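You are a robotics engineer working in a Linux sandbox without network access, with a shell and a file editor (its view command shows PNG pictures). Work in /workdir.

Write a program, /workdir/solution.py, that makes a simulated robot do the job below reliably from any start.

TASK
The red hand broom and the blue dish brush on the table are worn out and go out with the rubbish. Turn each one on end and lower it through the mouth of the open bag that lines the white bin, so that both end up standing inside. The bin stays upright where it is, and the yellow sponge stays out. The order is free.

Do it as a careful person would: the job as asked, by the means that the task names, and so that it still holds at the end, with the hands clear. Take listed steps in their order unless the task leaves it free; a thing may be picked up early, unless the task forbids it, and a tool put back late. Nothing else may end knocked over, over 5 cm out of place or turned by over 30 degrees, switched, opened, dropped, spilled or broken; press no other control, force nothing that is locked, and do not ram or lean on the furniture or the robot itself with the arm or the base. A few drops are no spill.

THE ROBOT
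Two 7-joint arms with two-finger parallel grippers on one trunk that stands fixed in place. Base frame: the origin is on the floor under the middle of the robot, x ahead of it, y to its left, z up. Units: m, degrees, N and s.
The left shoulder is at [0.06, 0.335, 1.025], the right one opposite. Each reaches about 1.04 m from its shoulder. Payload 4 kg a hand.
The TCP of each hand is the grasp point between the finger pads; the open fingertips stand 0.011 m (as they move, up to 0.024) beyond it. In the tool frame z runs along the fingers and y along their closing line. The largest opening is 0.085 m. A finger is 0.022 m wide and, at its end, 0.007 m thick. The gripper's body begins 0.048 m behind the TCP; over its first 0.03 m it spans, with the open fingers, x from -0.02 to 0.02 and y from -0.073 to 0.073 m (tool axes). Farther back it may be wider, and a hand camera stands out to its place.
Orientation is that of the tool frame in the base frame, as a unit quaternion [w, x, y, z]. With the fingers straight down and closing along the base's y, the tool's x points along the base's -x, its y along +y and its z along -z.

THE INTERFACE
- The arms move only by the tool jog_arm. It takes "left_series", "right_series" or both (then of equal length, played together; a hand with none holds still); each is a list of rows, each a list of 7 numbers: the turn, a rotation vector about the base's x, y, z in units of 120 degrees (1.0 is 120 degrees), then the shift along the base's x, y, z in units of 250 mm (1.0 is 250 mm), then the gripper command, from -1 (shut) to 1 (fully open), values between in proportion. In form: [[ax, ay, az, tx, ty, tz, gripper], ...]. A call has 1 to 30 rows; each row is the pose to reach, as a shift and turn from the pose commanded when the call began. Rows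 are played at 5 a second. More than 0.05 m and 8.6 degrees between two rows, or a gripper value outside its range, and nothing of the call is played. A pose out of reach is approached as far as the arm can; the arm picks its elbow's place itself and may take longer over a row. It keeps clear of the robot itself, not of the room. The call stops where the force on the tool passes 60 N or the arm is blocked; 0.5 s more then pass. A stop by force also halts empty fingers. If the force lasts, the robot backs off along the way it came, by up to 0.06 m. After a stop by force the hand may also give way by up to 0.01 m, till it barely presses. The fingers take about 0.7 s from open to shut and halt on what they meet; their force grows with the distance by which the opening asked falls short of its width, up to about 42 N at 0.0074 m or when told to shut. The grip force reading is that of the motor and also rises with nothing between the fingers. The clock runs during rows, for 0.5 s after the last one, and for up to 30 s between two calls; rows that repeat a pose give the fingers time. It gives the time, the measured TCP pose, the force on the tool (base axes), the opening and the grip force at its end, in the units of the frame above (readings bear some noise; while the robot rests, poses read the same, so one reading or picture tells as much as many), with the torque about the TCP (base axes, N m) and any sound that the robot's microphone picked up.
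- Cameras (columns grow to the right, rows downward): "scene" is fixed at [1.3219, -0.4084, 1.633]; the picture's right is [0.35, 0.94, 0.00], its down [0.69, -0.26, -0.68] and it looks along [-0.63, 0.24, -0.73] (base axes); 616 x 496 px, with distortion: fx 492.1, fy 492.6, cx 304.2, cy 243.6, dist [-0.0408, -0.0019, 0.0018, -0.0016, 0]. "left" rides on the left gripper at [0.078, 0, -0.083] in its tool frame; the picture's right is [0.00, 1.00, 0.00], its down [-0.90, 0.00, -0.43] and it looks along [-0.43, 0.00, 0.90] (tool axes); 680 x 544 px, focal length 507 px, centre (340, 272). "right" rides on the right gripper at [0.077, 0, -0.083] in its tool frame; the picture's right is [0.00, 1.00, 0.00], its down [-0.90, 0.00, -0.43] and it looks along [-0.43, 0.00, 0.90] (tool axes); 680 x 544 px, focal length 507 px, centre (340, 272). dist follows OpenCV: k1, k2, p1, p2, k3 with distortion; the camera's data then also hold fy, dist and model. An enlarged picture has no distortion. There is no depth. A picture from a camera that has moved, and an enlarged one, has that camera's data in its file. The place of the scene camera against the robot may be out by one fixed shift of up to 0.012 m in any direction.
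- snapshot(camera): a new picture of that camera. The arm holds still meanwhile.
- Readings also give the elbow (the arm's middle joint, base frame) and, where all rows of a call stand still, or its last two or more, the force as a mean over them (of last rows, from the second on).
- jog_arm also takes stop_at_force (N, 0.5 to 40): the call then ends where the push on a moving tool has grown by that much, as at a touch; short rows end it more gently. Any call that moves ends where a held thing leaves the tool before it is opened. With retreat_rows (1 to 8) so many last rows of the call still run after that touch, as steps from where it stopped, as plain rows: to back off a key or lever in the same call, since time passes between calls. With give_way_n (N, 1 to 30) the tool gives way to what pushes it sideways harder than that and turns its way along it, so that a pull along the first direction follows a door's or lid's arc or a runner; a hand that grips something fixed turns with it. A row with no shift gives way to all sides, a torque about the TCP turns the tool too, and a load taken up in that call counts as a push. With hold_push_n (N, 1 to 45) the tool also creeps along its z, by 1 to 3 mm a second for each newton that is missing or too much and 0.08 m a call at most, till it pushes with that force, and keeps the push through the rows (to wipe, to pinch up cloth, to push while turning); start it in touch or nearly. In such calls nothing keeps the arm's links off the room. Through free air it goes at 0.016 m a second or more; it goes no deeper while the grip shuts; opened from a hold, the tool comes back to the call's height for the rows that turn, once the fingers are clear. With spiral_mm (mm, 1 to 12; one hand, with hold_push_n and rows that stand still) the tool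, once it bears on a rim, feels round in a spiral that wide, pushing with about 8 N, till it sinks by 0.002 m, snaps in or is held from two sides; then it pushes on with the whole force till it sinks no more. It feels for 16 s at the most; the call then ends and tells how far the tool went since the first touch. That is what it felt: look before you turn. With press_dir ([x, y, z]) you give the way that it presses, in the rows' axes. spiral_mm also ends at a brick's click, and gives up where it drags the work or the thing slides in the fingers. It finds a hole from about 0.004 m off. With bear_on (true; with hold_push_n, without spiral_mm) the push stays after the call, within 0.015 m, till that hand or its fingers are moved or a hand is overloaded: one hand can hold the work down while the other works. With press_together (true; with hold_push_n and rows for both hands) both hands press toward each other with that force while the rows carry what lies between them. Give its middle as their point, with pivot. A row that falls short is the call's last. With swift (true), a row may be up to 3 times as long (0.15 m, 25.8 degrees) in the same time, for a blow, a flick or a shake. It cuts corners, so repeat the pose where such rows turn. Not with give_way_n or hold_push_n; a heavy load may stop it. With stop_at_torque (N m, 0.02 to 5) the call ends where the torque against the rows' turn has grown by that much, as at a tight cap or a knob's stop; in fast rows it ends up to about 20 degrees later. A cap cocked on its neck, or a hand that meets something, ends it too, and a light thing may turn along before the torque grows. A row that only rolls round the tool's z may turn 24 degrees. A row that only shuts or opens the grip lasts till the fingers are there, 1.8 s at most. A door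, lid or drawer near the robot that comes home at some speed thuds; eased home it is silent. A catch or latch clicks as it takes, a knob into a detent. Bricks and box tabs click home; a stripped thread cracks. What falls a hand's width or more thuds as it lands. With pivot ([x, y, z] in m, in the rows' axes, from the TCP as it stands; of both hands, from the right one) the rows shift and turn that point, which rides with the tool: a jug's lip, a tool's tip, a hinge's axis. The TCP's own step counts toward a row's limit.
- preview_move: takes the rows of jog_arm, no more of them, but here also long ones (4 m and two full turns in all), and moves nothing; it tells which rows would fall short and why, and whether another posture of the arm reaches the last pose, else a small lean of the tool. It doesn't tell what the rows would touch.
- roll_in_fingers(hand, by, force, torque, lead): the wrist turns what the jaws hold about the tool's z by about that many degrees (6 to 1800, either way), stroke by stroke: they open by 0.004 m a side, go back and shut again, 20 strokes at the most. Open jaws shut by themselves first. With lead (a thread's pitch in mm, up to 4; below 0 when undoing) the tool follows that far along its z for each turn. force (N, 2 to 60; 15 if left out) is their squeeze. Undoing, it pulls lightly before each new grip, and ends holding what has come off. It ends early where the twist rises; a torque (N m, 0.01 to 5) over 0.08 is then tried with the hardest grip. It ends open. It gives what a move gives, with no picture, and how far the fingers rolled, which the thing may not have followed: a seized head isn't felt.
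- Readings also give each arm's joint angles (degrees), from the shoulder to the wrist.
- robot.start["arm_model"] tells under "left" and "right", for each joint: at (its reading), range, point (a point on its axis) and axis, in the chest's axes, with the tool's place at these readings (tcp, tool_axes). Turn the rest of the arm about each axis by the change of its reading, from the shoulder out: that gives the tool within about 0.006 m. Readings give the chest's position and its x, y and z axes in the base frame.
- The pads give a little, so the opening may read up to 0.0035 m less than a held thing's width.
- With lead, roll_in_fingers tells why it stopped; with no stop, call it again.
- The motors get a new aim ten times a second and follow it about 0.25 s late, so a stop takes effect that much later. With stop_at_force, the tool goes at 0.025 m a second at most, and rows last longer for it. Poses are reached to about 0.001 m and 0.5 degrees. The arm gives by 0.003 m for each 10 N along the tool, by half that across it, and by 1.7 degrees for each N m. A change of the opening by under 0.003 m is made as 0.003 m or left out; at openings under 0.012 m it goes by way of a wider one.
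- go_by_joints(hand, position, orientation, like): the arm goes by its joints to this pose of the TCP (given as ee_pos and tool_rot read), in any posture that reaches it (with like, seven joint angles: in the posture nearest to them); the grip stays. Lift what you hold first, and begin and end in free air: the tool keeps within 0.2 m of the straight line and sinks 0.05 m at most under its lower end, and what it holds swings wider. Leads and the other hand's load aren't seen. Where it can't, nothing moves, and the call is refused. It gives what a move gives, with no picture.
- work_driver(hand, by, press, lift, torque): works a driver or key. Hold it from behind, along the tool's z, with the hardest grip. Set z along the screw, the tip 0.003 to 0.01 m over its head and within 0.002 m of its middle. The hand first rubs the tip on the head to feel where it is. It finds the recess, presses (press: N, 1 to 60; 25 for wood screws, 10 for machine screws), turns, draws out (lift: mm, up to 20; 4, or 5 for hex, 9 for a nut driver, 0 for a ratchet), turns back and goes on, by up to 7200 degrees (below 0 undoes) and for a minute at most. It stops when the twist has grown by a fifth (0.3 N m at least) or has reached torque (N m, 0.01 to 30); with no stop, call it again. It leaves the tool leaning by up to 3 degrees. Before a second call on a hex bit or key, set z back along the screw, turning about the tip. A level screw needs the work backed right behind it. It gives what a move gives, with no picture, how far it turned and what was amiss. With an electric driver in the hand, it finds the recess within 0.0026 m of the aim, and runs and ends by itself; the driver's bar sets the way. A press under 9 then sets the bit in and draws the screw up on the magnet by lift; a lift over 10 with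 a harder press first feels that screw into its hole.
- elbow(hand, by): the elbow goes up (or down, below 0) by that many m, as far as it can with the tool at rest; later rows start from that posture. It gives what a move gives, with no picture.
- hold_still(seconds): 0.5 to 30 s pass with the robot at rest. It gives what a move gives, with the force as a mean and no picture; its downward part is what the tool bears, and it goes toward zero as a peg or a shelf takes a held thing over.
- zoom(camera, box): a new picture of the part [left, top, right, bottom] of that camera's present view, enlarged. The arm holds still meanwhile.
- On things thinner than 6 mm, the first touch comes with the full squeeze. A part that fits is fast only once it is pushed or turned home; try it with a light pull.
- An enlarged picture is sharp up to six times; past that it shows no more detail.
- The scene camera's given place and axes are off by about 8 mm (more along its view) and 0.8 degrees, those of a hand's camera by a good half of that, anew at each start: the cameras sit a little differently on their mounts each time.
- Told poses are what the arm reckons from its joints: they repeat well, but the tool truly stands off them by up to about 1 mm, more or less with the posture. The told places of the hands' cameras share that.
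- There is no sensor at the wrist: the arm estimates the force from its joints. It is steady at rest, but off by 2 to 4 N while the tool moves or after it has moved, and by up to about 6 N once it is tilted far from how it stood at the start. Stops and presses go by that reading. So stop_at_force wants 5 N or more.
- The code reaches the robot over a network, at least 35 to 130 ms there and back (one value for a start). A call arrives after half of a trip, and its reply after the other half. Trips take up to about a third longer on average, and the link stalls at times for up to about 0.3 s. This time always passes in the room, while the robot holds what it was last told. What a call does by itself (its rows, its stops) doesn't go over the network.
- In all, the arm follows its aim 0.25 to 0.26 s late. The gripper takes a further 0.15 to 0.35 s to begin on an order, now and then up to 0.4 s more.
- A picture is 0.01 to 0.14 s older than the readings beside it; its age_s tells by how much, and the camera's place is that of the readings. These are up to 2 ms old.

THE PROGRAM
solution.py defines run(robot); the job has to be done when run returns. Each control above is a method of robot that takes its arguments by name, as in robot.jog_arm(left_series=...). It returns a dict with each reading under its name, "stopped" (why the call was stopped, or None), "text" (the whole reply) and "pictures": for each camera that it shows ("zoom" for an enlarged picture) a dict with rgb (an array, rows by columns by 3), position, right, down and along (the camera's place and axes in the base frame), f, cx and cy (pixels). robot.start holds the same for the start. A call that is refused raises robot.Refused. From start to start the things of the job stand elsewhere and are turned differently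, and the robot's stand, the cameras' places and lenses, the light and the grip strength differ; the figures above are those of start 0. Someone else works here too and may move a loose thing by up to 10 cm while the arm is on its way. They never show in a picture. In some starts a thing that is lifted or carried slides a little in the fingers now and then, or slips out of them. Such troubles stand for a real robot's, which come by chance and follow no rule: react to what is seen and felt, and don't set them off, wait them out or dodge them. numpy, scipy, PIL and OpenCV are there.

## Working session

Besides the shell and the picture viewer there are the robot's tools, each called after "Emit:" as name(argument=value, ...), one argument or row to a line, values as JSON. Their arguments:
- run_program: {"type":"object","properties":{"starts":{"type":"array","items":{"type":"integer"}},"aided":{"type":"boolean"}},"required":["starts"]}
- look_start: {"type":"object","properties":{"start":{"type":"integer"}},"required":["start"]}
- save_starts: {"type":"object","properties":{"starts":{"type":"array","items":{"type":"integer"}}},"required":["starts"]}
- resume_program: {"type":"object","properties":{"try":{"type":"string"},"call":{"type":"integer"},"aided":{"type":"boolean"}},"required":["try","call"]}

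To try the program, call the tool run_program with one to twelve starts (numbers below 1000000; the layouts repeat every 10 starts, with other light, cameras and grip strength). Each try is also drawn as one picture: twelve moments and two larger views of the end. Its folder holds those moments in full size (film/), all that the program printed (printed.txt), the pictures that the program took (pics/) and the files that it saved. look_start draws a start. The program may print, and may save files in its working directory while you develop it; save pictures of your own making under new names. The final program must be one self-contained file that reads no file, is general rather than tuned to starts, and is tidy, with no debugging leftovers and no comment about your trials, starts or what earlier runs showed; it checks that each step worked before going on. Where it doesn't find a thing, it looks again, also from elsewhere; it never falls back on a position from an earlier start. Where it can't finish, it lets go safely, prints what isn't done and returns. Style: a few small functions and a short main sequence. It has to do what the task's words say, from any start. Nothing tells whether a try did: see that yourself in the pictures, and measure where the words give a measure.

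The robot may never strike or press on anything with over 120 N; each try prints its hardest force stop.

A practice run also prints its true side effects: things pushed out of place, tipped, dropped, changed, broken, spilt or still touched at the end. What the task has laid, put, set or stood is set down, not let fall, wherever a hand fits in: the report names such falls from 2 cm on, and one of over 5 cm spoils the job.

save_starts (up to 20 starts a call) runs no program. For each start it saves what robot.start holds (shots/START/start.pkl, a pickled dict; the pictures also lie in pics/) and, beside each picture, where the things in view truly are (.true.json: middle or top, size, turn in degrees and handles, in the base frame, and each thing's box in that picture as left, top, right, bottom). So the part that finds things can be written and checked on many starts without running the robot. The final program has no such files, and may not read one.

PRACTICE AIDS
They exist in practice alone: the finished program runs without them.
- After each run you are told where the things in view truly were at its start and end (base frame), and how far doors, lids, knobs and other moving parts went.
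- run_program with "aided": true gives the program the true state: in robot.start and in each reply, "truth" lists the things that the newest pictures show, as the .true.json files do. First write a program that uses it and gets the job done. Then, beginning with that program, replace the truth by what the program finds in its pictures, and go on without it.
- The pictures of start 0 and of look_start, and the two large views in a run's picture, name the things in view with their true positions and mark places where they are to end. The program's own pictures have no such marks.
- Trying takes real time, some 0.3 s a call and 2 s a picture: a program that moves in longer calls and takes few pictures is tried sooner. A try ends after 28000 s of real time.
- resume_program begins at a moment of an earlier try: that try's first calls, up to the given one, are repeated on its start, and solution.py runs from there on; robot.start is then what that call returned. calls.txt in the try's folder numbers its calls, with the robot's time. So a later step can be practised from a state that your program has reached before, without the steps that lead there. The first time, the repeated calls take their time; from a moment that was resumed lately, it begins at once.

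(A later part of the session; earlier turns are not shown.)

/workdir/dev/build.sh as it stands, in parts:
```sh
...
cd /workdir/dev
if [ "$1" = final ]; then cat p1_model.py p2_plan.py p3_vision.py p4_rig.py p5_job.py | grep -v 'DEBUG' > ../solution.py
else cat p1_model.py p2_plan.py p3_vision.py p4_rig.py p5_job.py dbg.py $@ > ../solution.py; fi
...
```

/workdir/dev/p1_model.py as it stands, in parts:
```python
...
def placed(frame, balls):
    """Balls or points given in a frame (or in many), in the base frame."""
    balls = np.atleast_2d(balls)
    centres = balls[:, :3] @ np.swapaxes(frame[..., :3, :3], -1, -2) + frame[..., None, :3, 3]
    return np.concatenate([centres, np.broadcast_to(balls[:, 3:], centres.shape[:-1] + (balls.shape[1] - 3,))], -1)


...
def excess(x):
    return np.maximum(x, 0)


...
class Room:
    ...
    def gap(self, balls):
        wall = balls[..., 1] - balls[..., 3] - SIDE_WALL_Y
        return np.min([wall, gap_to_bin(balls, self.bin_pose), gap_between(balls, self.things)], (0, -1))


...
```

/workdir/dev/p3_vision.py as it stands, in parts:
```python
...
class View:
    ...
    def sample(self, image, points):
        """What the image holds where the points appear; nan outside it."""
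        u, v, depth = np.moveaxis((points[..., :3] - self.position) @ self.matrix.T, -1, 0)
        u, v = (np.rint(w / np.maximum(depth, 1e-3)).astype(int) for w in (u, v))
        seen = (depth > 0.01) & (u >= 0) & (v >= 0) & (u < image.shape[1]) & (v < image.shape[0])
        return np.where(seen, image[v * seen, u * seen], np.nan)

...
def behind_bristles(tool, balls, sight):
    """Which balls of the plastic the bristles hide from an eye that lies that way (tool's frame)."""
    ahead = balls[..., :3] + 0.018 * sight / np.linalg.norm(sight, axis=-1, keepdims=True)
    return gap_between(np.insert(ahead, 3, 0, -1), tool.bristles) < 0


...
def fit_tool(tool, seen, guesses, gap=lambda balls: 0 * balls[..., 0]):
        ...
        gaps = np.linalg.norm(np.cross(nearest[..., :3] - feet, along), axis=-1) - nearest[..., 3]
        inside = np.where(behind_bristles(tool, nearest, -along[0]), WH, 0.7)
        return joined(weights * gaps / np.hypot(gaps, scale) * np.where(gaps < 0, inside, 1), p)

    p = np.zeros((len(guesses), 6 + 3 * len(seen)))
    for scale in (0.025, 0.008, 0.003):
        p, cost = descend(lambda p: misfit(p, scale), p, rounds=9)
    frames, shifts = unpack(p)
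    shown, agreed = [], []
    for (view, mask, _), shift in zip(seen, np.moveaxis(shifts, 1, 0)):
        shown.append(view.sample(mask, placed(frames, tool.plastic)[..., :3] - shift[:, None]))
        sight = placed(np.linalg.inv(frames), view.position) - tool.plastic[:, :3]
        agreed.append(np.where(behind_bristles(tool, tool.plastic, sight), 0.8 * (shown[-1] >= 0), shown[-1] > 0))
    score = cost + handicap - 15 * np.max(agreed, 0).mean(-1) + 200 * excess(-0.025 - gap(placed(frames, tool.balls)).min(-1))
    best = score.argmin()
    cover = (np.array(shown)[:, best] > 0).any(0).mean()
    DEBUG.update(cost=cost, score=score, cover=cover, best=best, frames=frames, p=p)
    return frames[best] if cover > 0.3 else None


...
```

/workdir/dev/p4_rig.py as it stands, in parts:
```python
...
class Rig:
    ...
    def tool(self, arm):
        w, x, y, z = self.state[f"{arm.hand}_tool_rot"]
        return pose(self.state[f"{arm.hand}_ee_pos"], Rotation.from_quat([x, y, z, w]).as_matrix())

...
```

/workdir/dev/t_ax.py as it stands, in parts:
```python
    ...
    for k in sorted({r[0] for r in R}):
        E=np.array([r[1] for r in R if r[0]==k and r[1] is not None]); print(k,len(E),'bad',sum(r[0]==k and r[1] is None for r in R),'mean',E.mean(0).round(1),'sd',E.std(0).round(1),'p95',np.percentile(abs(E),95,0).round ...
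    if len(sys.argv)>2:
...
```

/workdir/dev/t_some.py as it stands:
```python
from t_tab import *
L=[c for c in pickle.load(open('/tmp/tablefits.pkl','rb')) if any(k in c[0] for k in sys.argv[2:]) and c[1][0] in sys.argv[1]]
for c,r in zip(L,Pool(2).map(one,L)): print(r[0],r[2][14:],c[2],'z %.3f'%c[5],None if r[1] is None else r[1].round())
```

View /tmp/m.png

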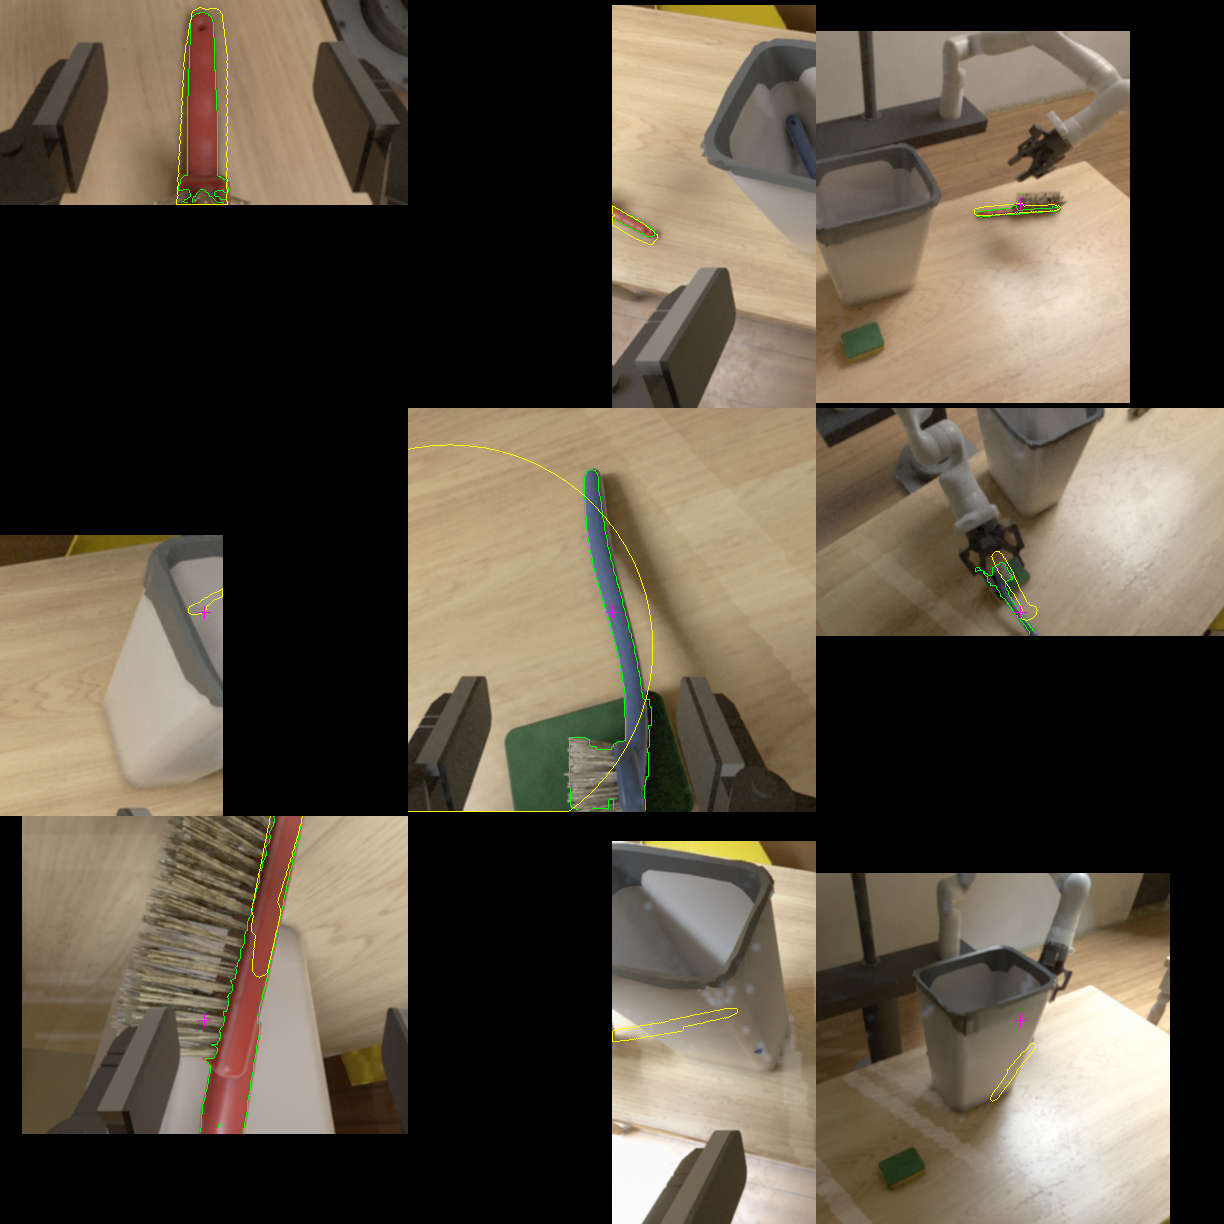

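```bash
cd /workdir/dev; export OMP_NUM_THREADS=1 OPENBLAS_NUM_THREADS=1
for wh in .35 .45; do echo == $wh; P="WK=0.0028;WH=$wh" python3 t_some.py h 039_start12/fit_49 039_start12/fit_5 039_start12/fit_6 039_start12/fit_73 037_start0/fit_35 | grep '\*'; P="WK=0.0028;WH=$wh" python3 t_some.py d 028_start5/fit_21;  P="WK=0.0028;WH=$wh" python3 t_tab.py dh 40 v | grep -v high; done
```

```text
== .35
h* 180 037_start0/fit_35_table.pkl 3 z 0.780 [-2. -1.  0. -0.  1.]
h* 180 039_start12/fit_49_table.pkl 3 z 0.780 [-1. -0.  0. -0.  0.]
h* 180 039_start12/fit_53_table.pkl 3 z 0.780 [-14.   1.   0.  -0.  -1.]
h* 180 039_start12/fit_54_table.pkl 3 z 0.780 [-4.  1.  0. -0. -0.]
h* 180 039_start12/fit_61_table.pkl 3 z 0.780 [ 2.  0.  0. -0. -0.]
h* 180 039_start12/fit_67_table.pkl 3 z 0.780 [-2.  0.  0. -0.  1.]
h* 180 039_start12/fit_73_table.pkl 3 z 0.780 [-2.  0.  0. -0.  1.]
d*  90 028_start5/fit_21_table.pkl 3 z 0.783 [ 114.   20.  162.  -25. -147.]
d    0 20 none 0 bad 0 roll 0 mean [ 1.7  0.9  2.  -1.1 -0. ] sd [3.6 1.5 2.6 2.2 0.4] max [ 8.  4. 13.  7.  1.]
d   90 15 none 0 bad 1 roll 0 mean [ 4.2  1.  -2.9  0.8 -0.8] sd [5.6 2.9 2.9 2.3 1.6] max [12.  8.  7.  4.  3.]
d  180 20 none 0 bad 0 roll 2 mean [-0.2  2.7  2.  -6.8 -0.8] sd [ 7.6  3.9  1.4 32.9  3.1] max [ 19.  14.   5. 135.   9.]
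d*   0 40 none 0 bad 0 roll 0 mean [-1.6  1.7  2.1 -0.9 -0.1] sd [3.4 1.3 2.6 2.4 0.4] max [14.  4. 13.  7.  1.]
d*  90 19 none 0 bad 1 roll 0 mean [ 2.1  2.2 -0.8 -0.6  0.7] sd [3.3 1.3 0.3 2.2 1.2] max [8. 5. 1. 5. 3.]
d* 180 40 none 0 bad 0 roll 4 mean [ 0.3  1.8  1.7 -7.1 -0.2] sd [ 4.3  1.6  1.3 44.1  1.6] max [ 20.   6.   6. 165.   3.]
h    0 20 none 0 bad 0 roll 0 mean [ 1.6 -0.3  0.   0.1  0.1] sd [4.  3.5 0.  0.1 0.4] max [6. 9. 0. 0. 1.]
h   90 20 none 0 bad 0 roll 0 mean [ 4.1 -1.1 -0.3  0.6  0. ] sd [2.9 3.6 0.2 0.3 0.4] max [10. 12.  1.  1.  1.]
h  180 20 none 0 bad 1 roll 0 mean [-6.   1.8  0.5 -0.1  0.8] sd [10.1  4.   0.5  0.1  1.9] max [25.  9.  2.  0.  7.]
h*   0 40 none 0 bad 0 roll 0 mean [-2.   0.4  0.   0.3  0. ] sd [2.1 0.8 0.1 0.2 0.3] max [5. 2. 0. 1. 1.]
h*  90 28 none 0 bad 0 roll 0 mean [ 1.6 -0.4 -0.4  0.6  0.1] sd [1.6 1.4 0.2 0.4 0.5] max [4. 3. 1. 2. 1.]
h* 180 40 none 0 bad 1 roll 0 mean [-1.9  0.7  0.4 -0.   0.3] sd [1.6 0.9 0.4 0.1 0.4] max [5. 3. 2. 0. 1.]
d*   0 036_start13/fit_118_table.pkl [-13.   4.  13.  -7.  -0.]
d*   0 036_start13/fit_133_table.pkl [-14.   4.  13.  -7.  -0.]
h* 180 029_start7/fit_21_table.pkl [-94.   7.   0.  -0.  -3.]
d* 180 034_start13/fit_89_table.pkl [  0.   3.   2. -42.  -1.]
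d* 180 034_start13/fit_94_table.pkl [   2.    3.    3. -138.   -3.]
d* 180 036_start8/fit_100_table.pkl [  -7.    3.    5. -165.    0.]
d* 180 036_start8/fit_103_table.pkl [  -6.    5.    6. -165.   -0.]
d*  90 028_start5/fit_21_table.pkl [ 114.   20.  162.  -25. -147.]
== .45
h* 180 037_start0/fit_35_table.pkl 3 z 0.780 [-2. -1.  0. -0.  1.]
h* 180 039_start12/fit_49_table.pkl 3 z 0.780 [ 5. -0.  0. -0.  1.]
h* 180 039_start12/fit_53_table.pkl 3 z 0.780 [-10.   1.   0.  -0.  -1.]
h* 180 039_start12/fit_54_table.pkl 3 z 0.780 [-4.  1.  0. -0. -0.]
h* 180 039_start12/fit_61_table.pkl 3 z 0.780 [ 8. -0.  0. -0. -1.]
h* 180 039_start12/fit_67_table.pkl 3 z 0.780 [-1.  1.  0. -0.  1.]
h* 180 039_start12/fit_73_table.pkl 3 z 0.780 [-2.  0.  0. -0.  1.]
d*  90 028_start5/fit_21_table.pkl 3 z 0.783 [ 114.   20.  162.  -25. -147.]
d    0 20 none 0 bad 0 roll 0 mean [ 1.7  0.9  2.  -1.1 -0. ] sd [3.6 1.5 2.6 2.2 0.4] max [ 8.  4. 13.  7.  1.]
d   90 15 none 0 bad 0 roll 0 mean [ 3.2  1.  -2.7  0.7 -0.7] sd [6.4 2.8 2.9 2.2 1.6] max [12.  8.  7.  4.  3.]
d  180 20 none 0 bad 0 roll 2 mean [ 0.8  2.6  2.  -6.8 -0.8] sd [ 7.7  3.8  1.4 32.9  3.1] max [ 19.  14.   5. 135.   9.]
d*   0 40 none 0 bad 0 roll 0 mean [-1.6  1.7  2.1 -0.9 -0.1] sd [3.4 1.3 2.6 2.4 0.4] max [14.  4. 13.  7.  1.]
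d*  90 19 none 1 bad 1 roll 0 mean [ 2.6  2.4 -0.8 -0.6  0.8] sd [2.9 1.3 0.3 2.3 1.2] max [8. 5. 1. 5. 3.]
d* 180 40 none 0 bad 0 roll 5 mean [  0.4   1.8   1.7 -10.8  -0.3] sd [ 4.   1.7  1.3 48.5  1.7] max [ 19.   7.   6. 165.   4.]
h    0 20 none 0 bad 0 roll 0 mean [ 1.6 -0.3  0.   0.1  0.1] sd [4.  3.5 0.  0.1 0.4] max [6. 9. 0. 0. 1.]
h   90 20 none 0 bad 0 roll 0 mean [ 4.  -1.  -0.3  0.6  0. ] sd [2.9 3.7 0.1 0.3 0.4] max [10. 12.  1.  1.  1.]
h  180 20 none 0 bad 1 roll 0 mean [-6.2  1.6  0.5 -0.1  0.6] sd [10.   3.9  0.5  0.1  1.5] max [23.  9.  2.  0.  5.]
h*   0 40 none 0 bad 0 roll 0 mean [-2.   0.4  0.   0.3  0. ] sd [2.1 0.8 0.1 0.2 0.3] max [5. 2. 0. 1. 1.]
h*  90 28 none 0 bad 0 roll 0 mean [ 1.8 -0.3 -0.4  0.7  0. ] sd [1.5 1.4 0.2 0.5 0.5] max [4. 3. 1. 2. 1.]
h* 180 40 none 0 bad 1 roll 0 mean [-1.6  0.8  0.3 -0.   0.4] sd [2.4 0.9 0.4 0.1 0.6] max [8. 3. 2. 0. 2.]
d*   0 036_start13/fit_118_table.pkl [-13.   4.  13.  -7.  -0.]
d*   0 036_start13/fit_133_table.pkl [-14.   4.  13.  -7.  -0.]
h* 180 029_start7/fit_21_table.pkl [-93.   6.   0.  -0.  -3.]
d* 180 028_start4/fit_41_table.pkl [19.  7.  1.  7. -1.]
d* 180 029_start13/fit_96_table.pkl [   4.    4.    3. -138.   -4.]
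d* 180 034_start13/fit_89_table.pkl [  0.   3.   2. -42.  -1.]
d* 180 034_start13/fit_94_table.pkl [   2.    3.    3. -138.   -3.]
d* 180 036_start8/fit_100_table.pkl [  -7.    3.    5. -165.    0.]
d* 180 036_start8/fit_103_table.pkl [  -6.    5.    6. -165.   -0.]
d*  90 028_start5/fit_21_table.pkl [ 114.   20.  162.  -25. -147.]
d*  90 037_start8/fit_41_table.pkl None
```

```bash
cd /workdir/dev; export OMP_NUM_THREADS=1 OPENBLAS_NUM_THREADS=1
P="WK=0.0028;WH=.35" python3 fits.py 034_start13/fit_94 036_start8/fit_100 036_start13/fit_118
```

```text
/workdir/runs/034_start13/fit_94_table.pkl [ 0.769 -0.286  0.77 ] [0.766, -0.289, 0.763] [ 0.025  0.031  0.067  0.083 -0.124  0.032  0.092  0.216 -0.189  0.059  0.134 -0.023] [0, 0, 0]
/workdir/runs/036_start8/fit_100_table.pkl [ 0.712 -0.118  0.77 ] [0.716, -0.125, 0.762] [ 0.08  -0.03  -0.003  0.08   0.138  0.038  0.089 -0.323  0.182  0.051  0.414 -0.03  -0.008 -0.127 -0.173] [0, 0, 0]
/workdir/runs/036_start13/fit_118_table.pkl [ 0.619 -0.329  0.771] [0.631, -0.335, 0.763] [-0.185  0.017  0.227 -0.015 -0.394  0.064  0.167  0.565 -0.654 -0.199  0.173  0.076] [0, 0, 0]
```

View /tmp/m.png

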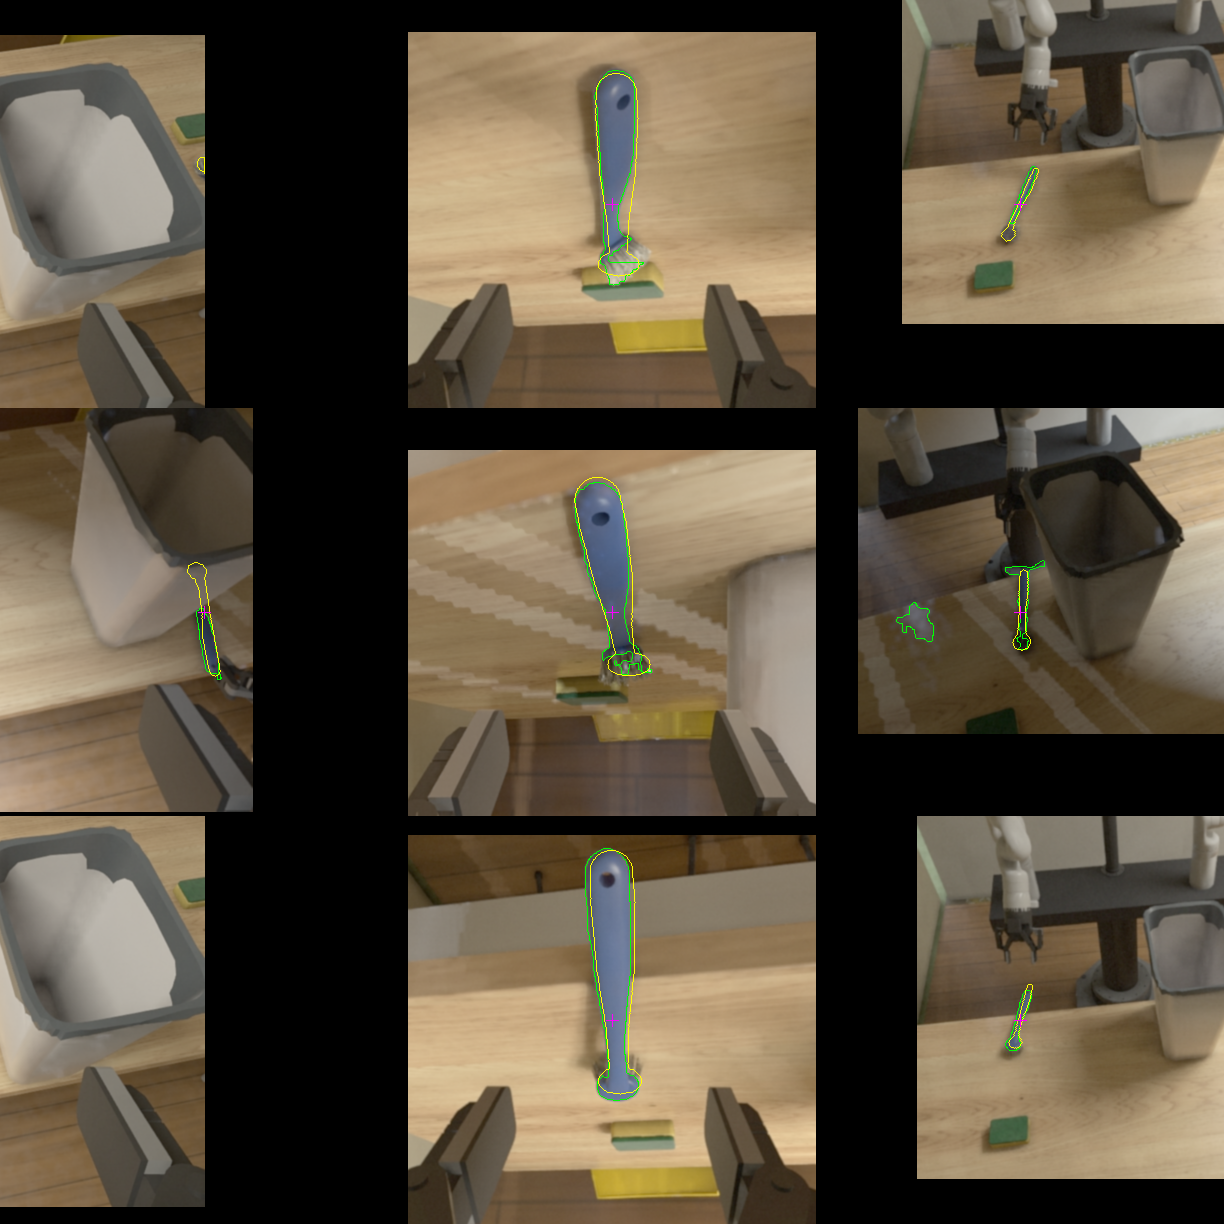

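```bash
cd /workdir/dev; export OMP_NUM_THREADS=1 OPENBLAS_NUM_THREADS=1
python3 - <<'E'
s=open('p3_vision.py').read()
a=s.index("    shown, agreed = [], []"); b=s.index("    best = score.argmin()")
s=s[:a]+'''    shown = np.array([view.sample(mask, placed(frames, tool.plastic)[..., :3] - shift[:, None])
                      for (view, mask, _), shift in zip(seen, np.moveaxis(shifts, 1, 0))])
    hidden = np.array([behind_bristles(tool, tool.plastic, placed(np.linalg.inv(frames), eye) - tool.plastic[:, :3]) for eye in eyes])
    agreed = np.where(hidden, 0.8 * (shown >= 0), shown > 0).max(0).mean(-1)
    missing = (weights ** 2 * ((shown == 0) & ~hidden).mean(-1)).sum(0)
    score = cost + handicap - 15 * agreed + WM * missing + 200 * excess(-0.025 - gap(placed(frames, tool.balls)).min(-1))
'''+s[b:].replace("(np.array(shown)[:, best]","(shown[:, best]")
s=s.replace("WH","0.35")
open('p3_vision.py','w').write(s)
E
for wm in 6 14; do echo == $wm; P="WK=0.0028;WM=$wm" python3 t_tab.py dh 40 v | grep -v high; done
```

```text
== 6
d    0 20 none 0 bad 0 roll 0 mean [ 1.7  0.9  2.  -1.1 -0. ] sd [3.6 1.5 2.6 2.2 0.4] max [ 8.  4. 13.  7.  1.]
d   90 15 none 0 bad 0 roll 0 mean [ 2.8  1.4 -2.7  0.7 -0.7] sd [4.9 2.8 2.9 2.2 1.6] max [10.  8.  7.  4.  3.]
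d  180 20 none 0 bad 0 roll 2 mean [ 0.1  2.8  2.  -6.8 -0.4] sd [ 7.4  3.7  1.4 32.9  2.6] max [ 19.  14.   5. 135.   9.]
d*   0 40 none 0 bad 0 roll 0 mean [-1.6  1.7  2.1 -0.9 -0.1] sd [3.4 1.3 2.6 2.4 0.4] max [14.  4. 13.  7.  1.]
d*  90 19 none 0 bad 1 roll 0 mean [ 2.1  2.2 -0.8 -0.6  0.7] sd [3.3 1.3 0.3 2.2 1.2] max [8. 5. 1. 5. 3.]
d* 180 40 none 0 bad 0 roll 2 mean [ 0.3  1.8  1.5  1.5 -0. ] sd [ 4.3  1.6  1.1 28.5  1.5] max [ 20.   6.   5. 165.   3.]
h    0 20 none 0 bad 0 roll 0 mean [ 1.6 -0.3  0.   0.1  0.1] sd [4.  3.5 0.  0.1 0.4] max [6. 9. 0. 0. 1.]
h   90 20 none 0 bad 0 roll 0 mean [ 4.1 -1.1 -0.3  0.6  0. ] sd [2.9 3.6 0.2 0.3 0.4] max [10. 12.  1.  1.  1.]
h  180 20 none 0 bad 1 roll 0 mean [-6.   1.8  0.5 -0.1  0.8] sd [10.2  4.   0.5  0.1  1.9] max [25.  9.  2.  0.  7.]
h*   0 40 none 0 bad 0 roll 0 mean [-2.   0.4  0.   0.3  0. ] sd [2.2 0.8 0.1 0.2 0.3] max [5. 2. 0. 1. 1.]
h*  90 28 none 0 bad 0 roll 0 mean [ 1.6 -0.4 -0.4  0.6  0.1] sd [1.6 1.5 0.2 0.4 0.5] max [4. 3. 1. 2. 1.]
h* 180 40 none 0 bad 1 roll 0 mean [-1.9  0.7  0.4 -0.   0.3] sd [1.6 0.9 0.4 0.1 0.4] max [5. 3. 2. 0. 1.]
d*   0 036_start13/fit_118_table.pkl [-13.   4.  13.  -7.  -0.]
d*   0 036_start13/fit_133_table.pkl [-14.   4.  13.  -7.  -0.]
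h* 180 029_start7/fit_21_table.pkl [171. -10.   0.  -0. 176.]
d* 180 034_start13/fit_89_table.pkl [  0.   3.   2. -42.  -1.]
d* 180 036_start8/fit_100_table.pkl [  -7.    3.    5. -165.    0.]
d*  90 028_start5/fit_21_table.pkl [ 114.   20.  162.  -25. -147.]
== 14
d    0 20 none 0 bad 0 roll 0 mean [ 1.7  0.9  2.  -1.1 -0. ] sd [3.6 1.5 2.6 2.2 0.4] max [ 8.  4. 13.  7.  1.]
d   90 15 none 0 bad 0 roll 1 mean [ 2.3  1.4 -2.8  4.  -1.2] sd [ 4.9  2.8  2.8 12.6  2.2] max [10.  8.  7. 50.  7.]
d  180 20 none 0 bad 1 roll 1 mean [-0.6  2.6  1.9 -0.   0.5] sd [ 6.8  2.9  1.2 15.   4.1] max [19.  8.  5. 42.  9.]
d*   0 40 none 0 bad 0 roll 0 mean [-1.6  1.7  2.1 -0.9 -0.1] sd [3.4 1.3 2.6 2.4 0.4] max [14.  4. 13.  7.  1.]
d*  90 19 none 0 bad 0 roll 1 mean [ 2.9  1.9 -1.1  2.2  0.4] sd [ 5.5  1.8  1.4 11.6  1.8] max [23.  5.  7. 50.  5.]
d* 180 40 none 0 bad 1 roll 2 mean [-0.2  1.7  1.5  1.3 -0. ] sd [ 3.   1.5  1.1 28.8  1.5] max [  8.   5.   5. 165.   3.]
h    0 20 none 0 bad 0 roll 0 mean [ 1.6 -0.4  0.   0.1  0.1] sd [4.  3.5 0.  0.1 0.4] max [6. 9. 0. 0. 1.]
h   90 20 none 0 bad 0 roll 0 mean [ 4.1 -1.1 -0.3  0.6  0. ] sd [2.9 3.6 0.2 0.3 0.4] max [10. 12.  1.  1.  1.]
h  180 20 none 0 bad 1 roll 0 mean [-5.   1.9  0.5 -0.1  0.8] sd [9.4 4.  0.5 0.1 1.9] max [25.  9.  2.  0.  7.]
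h*   0 40 none 0 bad 0 roll 0 mean [-2.   0.4  0.   0.3  0. ] sd [2.2 0.8 0.1 0.2 0.3] max [5. 2. 0. 1. 1.]
h*  90 28 none 0 bad 2 roll 0 mean [ 1.8 -0.5 -0.4  0.6  0. ] sd [1.5 1.4 0.2 0.4 0.5] max [4. 3. 1. 2. 1.]
h* 180 40 none 0 bad 1 roll 0 mean [-1.9  0.7  0.4 -0.   0.3] sd [1.6 0.9 0.4 0.1 0.4] max [5. 3. 2. 0. 1.]
d*   0 036_start13/fit_118_table.pkl [-13.   4.  13.  -7.  -0.]
d*   0 036_start13/fit_133_table.pkl [-14.   4.  13.  -7.  -0.]
h* 180 029_start7/fit_21_table.pkl [171. -10.   0.  -0. 176.]
d* 180 028_start4/fit_41_table.pkl [ 140.   18.    2.  -42. -164.]
d* 180 034_start13/fit_89_table.pkl [  0.   3.   2. -42.  -1.]
d* 180 036_start8/fit_100_table.pkl [  -7.    3.    5. -165.    0.]
h*  90 028_start6/fit_30_table.pkl [ 150.   21.   -7.   87. -170.]
h*  90 028_start6/fit_31_table.pkl [ 154.   15.   -7.   87. -172.]
d*  90 028_start4/fit_11_table.pkl [23. -3. -2. 50. -5.]
```

```bash
cd /workdir/dev; export OMP_NUM_THREADS=1 OPENBLAS_NUM_THREADS=1
python3 - <<'E'
s=open('t_ax.py').read()
s=s.replace("'mean',E.mean(0)","'roll>30',(abs(E[:,3])>30).sum(),'mean',E.mean(0)")
open('t_ax.py','w').write(s)
E
for c in "0 0" "0 6" "0.002 6" "0.0028 6"; do set -- $c; echo == $c; P="WK=$1;WM=$2" timeout 280 python3 t_ax.py hand; done
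```

```text
== 0 0
handd* 138 bad 3 roll>30 14 mean [-6.1 -0.4  1.7  4.6] sd [ 4.9  2.3  3.5 17.2] p95 [14.1  5.3  7.5 48.8] max [31. 15. 20. 76.]
handh* 137 bad 4 roll>30 10 mean [-3.4 -0.1 -0.5  2.5] sd [ 5.4  1.3  3.5 27.7] p95 [14.6  1.9  9.2 80.3] max [ 27.  12.  21. 148.]
== 0 6
handd* 138 bad 3 roll>30 14 mean [-6.1 -0.3  1.8  4.8] sd [ 4.9  2.2  3.4 17.3] p95 [14.1  4.4  7.1 48.8] max [31. 15. 20. 76.]
handh* 137 bad 4 roll>30 10 mean [-3.4 -0.1 -0.5  2.5] sd [ 5.4  1.3  3.5 27.7] p95 [14.6  1.9  9.2 80.3] max [ 27.  12.  21. 148.]
== 0.002 6
handd* 138 bad 3 roll>30 12 mean [-6.1 -0.3  1.4  2. ] sd [ 5.   2.2  5.5 18.3] p95 [15.1  4.6 10.9 37.9] max [31. 15. 34. 92.]
handh* 137 bad 4 roll>30 11 mean [-3.4  0.  -0.6  3.8] sd [ 5.4  1.8  3.6 30.4] p95 [14.6  2.4  6.1 88.8] max [ 28.  12.  22. 148.]
== 0.0028 6
handd* 134 bad 7 roll>30 9 mean [-6.2 -0.1  0.8  1.5] sd [ 5.3  3.2  5.8 14.3] p95 [15.8  5.4 13.9 32.7] max [31. 21. 35. 89.]
handh* 137 bad 4 roll>30 21 mean [-3.8  0.3 -0.4 10.1] sd [ 5.4  2.7  4.4 44.7] p95 [ 14.    9.1   4.6 144.9] max [ 25.  12.  31. 148.]
```

```bash
cd /workdir/dev; export OMP_NUM_THREADS=1 OPENBLAS_NUM_THREADS=1
P="WK=0;WM=6" timeout 280 python3 t_ax.py hand v | tail -n +3 | while read a b c; do r=${b%%/*}; k=$(echo $b | sed 's/.*fit_0*\([0-9]*\)_.*/\1/'); echo "$a $b $c :: $(grep -E "\] $k hand" ../runs/$r/log.txt | sed 's/.*\] [0-9]* hand//; s/w \[.*yaw/ yaw/' | cut -c1-100)"; done
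```

```text
handd* 029_start13/fit_37_hand.pkl [ 1. -0.  1. 40.] ::  alpha -135 tcp [19. -8. -7.] -> alpha -138 tcp [ 20.   2. -10.]  yaw -122 tilt 131
handd* 029_start13/fit_38_hand.pkl [ 2.  1.  3. 39.] ::  alpha -135 tcp [19. -8. -7.] -> alpha -140 tcp [22.  2. -9.]  yaw -122 tilt 131
handd* 029_start13/fit_45_hand.pkl [ 3.  2.  1. 32.] ::  alpha -120 tcp [18. -9. -7.] -> alpha -121 tcp [ 20.   0. -11.]  yaw -113 tilt 141
handd* 029_start13/fit_57_hand.pkl [  5.  -1.  -4. -34.] ::  alpha -90 tcp [15.  9.  6.] -> alpha -92 tcp [17.  8.  7.]  yaw 128 tilt 137
handd* 029_start13/fit_58_hand.pkl [  4.  -1.  -5. -34.] ::  alpha -90 tcp [15.  9.  6.] -> alpha -92 tcp [16.  7.  7.]  yaw 128 tilt 137
handd* 029_start13/fit_64_hand.pkl [ -5.  -5.  -1. -29.] ::  alpha -48 tcp [-96. -13. -11.] -> alpha -52 tcp [-95.  -9. -11.]  yaw 18 tilt 130
handd* 029_start13/fit_97_hand.pkl [-8. -2.  2. 52.] ::  alpha -48 tcp [-96.   6. -20.] -> alpha -48 tcp [-94.   6. -19.]  yaw 26 tilt 126
handd* 029_start13/fit_98_hand.pkl [-1.  1. -4. 31.] ::  alpha -48 tcp [-96.   6. -20.] -> alpha -45 tcp [-95.   5. -17.]  yaw 25 tilt 118
handh* 029_start7/fit_20_hand.pkl [ 1.  1.  3. 31.] ::  alpha 90 tcp [-45.  -2.  26.] -> alpha 85 tcp [-44.  -0.  27.]  yaw 2 tilt 1
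handh* 029_start7/fit_23_hand.pkl None ::  alpha -90 tcp [-46.   0.   8.] -> alpha -68 tcp [-46.   0.   8.]  yaw 1 tilt 177 !!ERR
handh* 029_start7/fit_24_hand.pkl None ::  alpha -90 tcp [-46.   0.   8.] -> alpha -90 tcp [-45.  -0.  10.]  yaw 1 tilt 176 !!ERR
handh* 029_start7/fit_25_hand.pkl None ::  alpha -90 tcp [-46.   0.   8.] -> alpha -87 tcp [-45.  -0.  11.]  yaw -120 tilt 177 !!ERR
handd* 029_start8/fit_07_hand.pkl [-2. -2.  7.  5.] ::  alpha -105 tcp [16.  0. 11.] -> alpha -100 tcp [15.  0. 11.]  yaw -166 tilt 0
handd* 029_start8/fit_08_hand.pkl [ -2.  -2. -10. -16.] ::  alpha -105 tcp [16.  0. 11.] -> alpha -99 tcp [16.  0. 13.]  yaw -166 tilt 24
handd* 029_start8/fit_12_hand.pkl [-6. -0.  6.  1.] ::  alpha -105 tcp [16. -0. 11.] -> alpha -100 tcp [16. -0. 11.]  yaw -133 tilt 2
handh* 037_start0/fit_19_hand.pkl [-1. -2. -2. 88.] ::  alpha -120 tcp [-43.  15.  23.] -> alpha -122 tcp [-43.  15.  22.]  yaw 110 tilt 79
handh* 037_start0/fit_33_hand.pkl [-1.  1. -7. -0.] ::  alpha -135 tcp [-109.   -0.   12.] -> alpha -125 tcp [-109.   -0.   10.]  yaw 113 tilt 166
handd* 037_start13/fit_11_hand.pkl [-7.  2.  7. 11.] ::  alpha -89 tcp [15.  0. 13.] -> alpha -88 tcp [16.  0. 13.]  yaw -16 tilt 2
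handd* 037_start17/fit_09_hand.pkl [-9.  1.  6.  3.] ::  alpha -88 tcp [15.  0. 10.] -> alpha -86 tcp [17.  0. 11.]  yaw -45 tilt 1
handh* 037_start17/fit_20_hand.pkl [ -2.   2.  17. 143.] ::  alpha 88 tcp [-45.  -2.  26.] -> alpha 109 tcp [-45.  -4.  23.]  yaw -12 tilt 1 !!ERR
handd* 037_start7/fit_04_hand.pkl None ::  alpha -90 tcp [15. -1. 12.] -> alpha -88 tcp [12.  0.  9.]  yaw -86 tilt 4 !!ERR
handd* 037_start7/fit_05_hand.pkl None ::  alpha -90 tcp [15. -1. 12.] -> alpha -86 tcp [14. -0. 11.]  yaw -86 tilt 6 !!ERR
handd* 037_start7/fit_06_hand.pkl None ::  alpha -86 tcp [14. -0. 11.] -> alpha -78 tcp [12. -0. 10.]  yaw -44 tilt 7 !!ERR
handh* 037_start7/fit_17_hand.pkl [ -1.   1.  -1. 146.] ::  alpha 87 tcp [-43.  -2.  26.] -> alpha 86 tcp [-43.  -3.  26.]  yaw 3 tilt 2
handd* 037_start8/fit_08_hand.pkl [-14.   2.  20.  16.] ::  alpha -90 tcp [15.  0. 11.] -> alpha -72 tcp [17. -0. 14.]  yaw -160 tilt 1
handd* 037_start8/fit_12_hand.pkl [-18.   1.   6.   2.] ::  alpha -48 tcp [-97.   0.  -6.] -> alpha -49 tcp [-96.  -0.   0.]  yaw -46 tilt 1
handd* 037_start8/fit_23_hand.pkl [-9. -6.  0. -5.] ::  alpha -135 tcp [-92.  -6. -21.] -> alpha -139 tcp [-96.  -7. -23.]  yaw -130 tilt 95
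handd* 037_start8/fit_29_hand.pkl [-5.  4.  7. 64.] ::  alpha -105 tcp [16. -9.  6.] -> alpha -111 tcp [18.  1. -3.]  yaw -143 tilt 100
handd* 037_start8/fit_30_hand.pkl [-2.  4.  0. 70.] ::  alpha -105 tcp [16. -9.  6.] -> alpha -107 tcp [16.  1. -1.]  yaw -143 tilt 100
handd* 037_start8/fit_36_hand.pkl [-3. -3.  3. 73.] ::  alpha -105 tcp [16.  9.  6.] -> alpha -109 tcp [19. -1. -4.]  yaw 170 tilt 96
handd* 037_start8/fit_37_hand.pkl [-2.  0. 10. 68.] ::  alpha -105 tcp [16.  9.  6.] -> alpha -117 tcp [18. -1. -2.]  yaw 170 tilt 96
handd* 037_start8/fit_38_hand.pkl [-3.  0. -1. 76.] ::  alpha -117 tcp [18. -1. -2.] -> alpha -108 tcp [19. -1. -3.]  yaw -48 tilt 96
handd* 037_start8/fit_42_hand.pkl [-9. -7.  1.  5.] ::  alpha -48 tcp [-96.  13. -11.] -> alpha -42 tcp [-96.  14. -12.]  yaw -42 tilt 96
handd* 037_start8/fit_48_hand.pkl [-3. -7.  1.  6.] ::  alpha -48 tcp [-96.  12. -12.] -> alpha -41 tcp [-96.  15. -12.]  yaw -36 tilt 96
handd* 037_start8/fit_49_hand.pkl [-9. -6.  1.  6.] ::  alpha -48 tcp [-96.  12. -12.] -> alpha -42 tcp [-94.  14.  -9.]  yaw -37 tilt 96
handd* 037_start9/fit_09_hand.pkl [-8. -0.  5. -3.] ::  alpha -48 tcp [-97.  -0.   5.] -> alpha -46 tcp [-96.   0.   4.]  yaw 31 tilt 5
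handd* 037_start9/fit_10_hand.pkl [-31. -15.  -2.  -2.] ::  alpha -46 tcp [-96.   0.   4.] -> alpha -33 tcp [-98. -22.  -8.]  yaw 24 tilt 93 !!ERR
handd* 037_start9/fit_17_hand.pkl [-12.  -2.   1.  50.] ::  alpha -48 tcp [-96.   7. -20.] -> alpha -50 tcp [-95.   6. -20.]  yaw 43 tilt 129
handd* 037_start9/fit_18_hand.pkl [-10.  -1.   3.  49.] ::  alpha -48 tcp [-96.   7. -20.] -> alpha -49 tcp [-95.   7. -20.]  yaw 43 tilt 129
handd* 039_start12/fit_04_hand.pkl [-6.  2.  7. -3.] ::  alpha -105 tcp [16.  0. 11.] -> alpha -104 tcp [17. -0.  6.]  yaw 177 tilt 4
handd* 039_start12/fit_06_hand.pkl [-9.  1.  8. -3.] ::  alpha -107 tcp [18. -0.  8.] -> alpha -104 tcp [19.  0.  6.]  yaw -60 tilt 4
handd* 039_start12/fit_13_hand.pkl [-15.  -1. -13.  16.] ::  alpha -43 tcp [-97.   0.   4.] -> alpha -41 tcp [-94.   0.   3.]  yaw -59 tilt 0
handh* 039_start12/fit_41_hand.pkl [-16.  -1.  10. -16.] ::  alpha -43 tcp [-105.    0.   13.] -> alpha -27 tcp [-103.   -0.   12.]  yaw -11 tilt 78 !!ERR
handh* 039_start12/fit_42_hand.pkl [-19.   1.  10. -17.] ::  alpha -27 tcp [-103.   -0.   12.] -> alpha -34 tcp [-100.  -15.   27.]  yaw 21 tilt 86 !!ERR
handh* 039_start12/fit_43_hand.pkl [-20.  -0. -11.  19.] ::  alpha -34 tcp [-100.  -15.   27.] -> alpha -27 tcp [-96.  -0.   9.]  yaw -22 tilt 85 !!ERR
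handh* 039_start12/fit_44_hand.pkl [-27.   3.  10. -13.] ::  alpha -27 tcp [-96.  -0.   9.] -> alpha -33 tcp [-96. -16.  27.]  yaw 25 tilt 87 !!ERR
handh* 039_start12/fit_50_hand.pkl [-4. -0. -9.  1.] ::  alpha -75 tcp [-46.   8.  23.] -> alpha -72 tcp [-46.   7.  23.]  yaw 84 tilt 177 !!ERR
handh* 039_start12/fit_51_hand.pkl [ -2.   1. -10.   1.] ::  alpha -75 tcp [-46.   8.  23.] -> alpha -72 tcp [-45.   8.  23.]  yaw 84 tilt 177 !!ERR
handh* 039_start12/fit_52_hand.pkl [-4.  0. -7. -0.] ::  alpha -72 tcp [-45.   8.  23.] -> alpha -71 tcp [-46.   8.  23.]  yaw 30 tilt 177 !!ERR
handh* 039_start12/fit_56_hand.pkl [-14.   2.  -2. -78.] ::  alpha -43 tcp [-106.    2.   27.] -> alpha -38 tcp [-106.    8.   27.]  yaw 27 tilt 170 !!ERR
handh* 039_start12/fit_62_hand.pkl None ::  alpha -105 tcp [-44.   9.  23.] -> alpha -104 tcp [-43.   5.  23.]  yaw 43 tilt 177 !!ERR
handh* 039_start12/fit_68_hand.pkl [-14.   1.  -3. -91.] ::  alpha -43 tcp [-106.    5.   27.] -> alpha -40 tcp [-105.   11.   28.]  yaw 35 tilt 177 !!ERR
handh* 039_start12/fit_74_hand.pkl [-13.   1.  -2. -90.] ::  alpha -43 tcp [-106.    5.   27.] -> alpha -40 tcp [-105.   11.   28.]  yaw 32 tilt 177 !!ERR
handh* 039_start12/fit_75_hand.pkl [-13.   3.  -3. -89.] ::  alpha -43 tcp [-106.    5.   27.] -> alpha -42 tcp [-106.    9.   27.]  yaw 32 tilt 176 !!ERR
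handd* 039_start17/fit_07_hand.pkl [-5. -9. -8. -5.] ::  alpha -90 tcp [15. -2. 22.] -> alpha -97 tcp [17. -2. 22.]  yaw -94 tilt 11
handh* 039_start17/fit_20_hand.pkl [ -3.   1.  -3. 148.] ::  alpha 89 tcp [-43.  -1.  24.] -> alpha 100 tcp [-45.   1.  23.]  yaw 2 tilt 0 !!ERR
handh* 039_start27/fit_23_hand.pkl [-20. -12.  21.  36.] ::  alpha -86 tcp [-45.  -2.  26.] -> alpha -45 tcp [-38.  -4.  29.]  yaw 3 tilt 2 !!ERR
```

```bash
cd /workdir/dev; export OMP_NUM_THREADS=1 OPENBLAS_NUM_THREADS=1
P="WK=0;WM=6" python3 fits.py 037_start7/fit_17 039_start12/fit_41 037_start9/fit_17
```

```text
/workdir/runs/037_start7/fit_17_hand.pkl [0.69  0.264 0.945] [0.687, 0.276, 0.903] [ 0.036 -0.008  0.039  0.002 -0.026  0.035 -0.009 -0.021 -0.    -0.    -0.    -0.   ] [0, 0, 0]
/workdir/runs/039_start12/fit_41_hand.pkl [0.792 0.08  1.302] [0.77, 0.096, 1.283] [ 0.245 -0.021 -0.172  0.316 -0.269  0.167  0.012  0.047 -0.091  0.048 -0.488  0.185] [0, 0, 0]
/workdir/runs/037_start9/fit_17_hand.pkl [ 0.616 -0.372  0.754] [0.627, -0.367, 0.765] [ 0.094 -0.1   -0.598 -0.114  0.471 -0.242 -0.063  0.312 -0.104  0.373  0.27  -0.153] [0, 0, 0]
```

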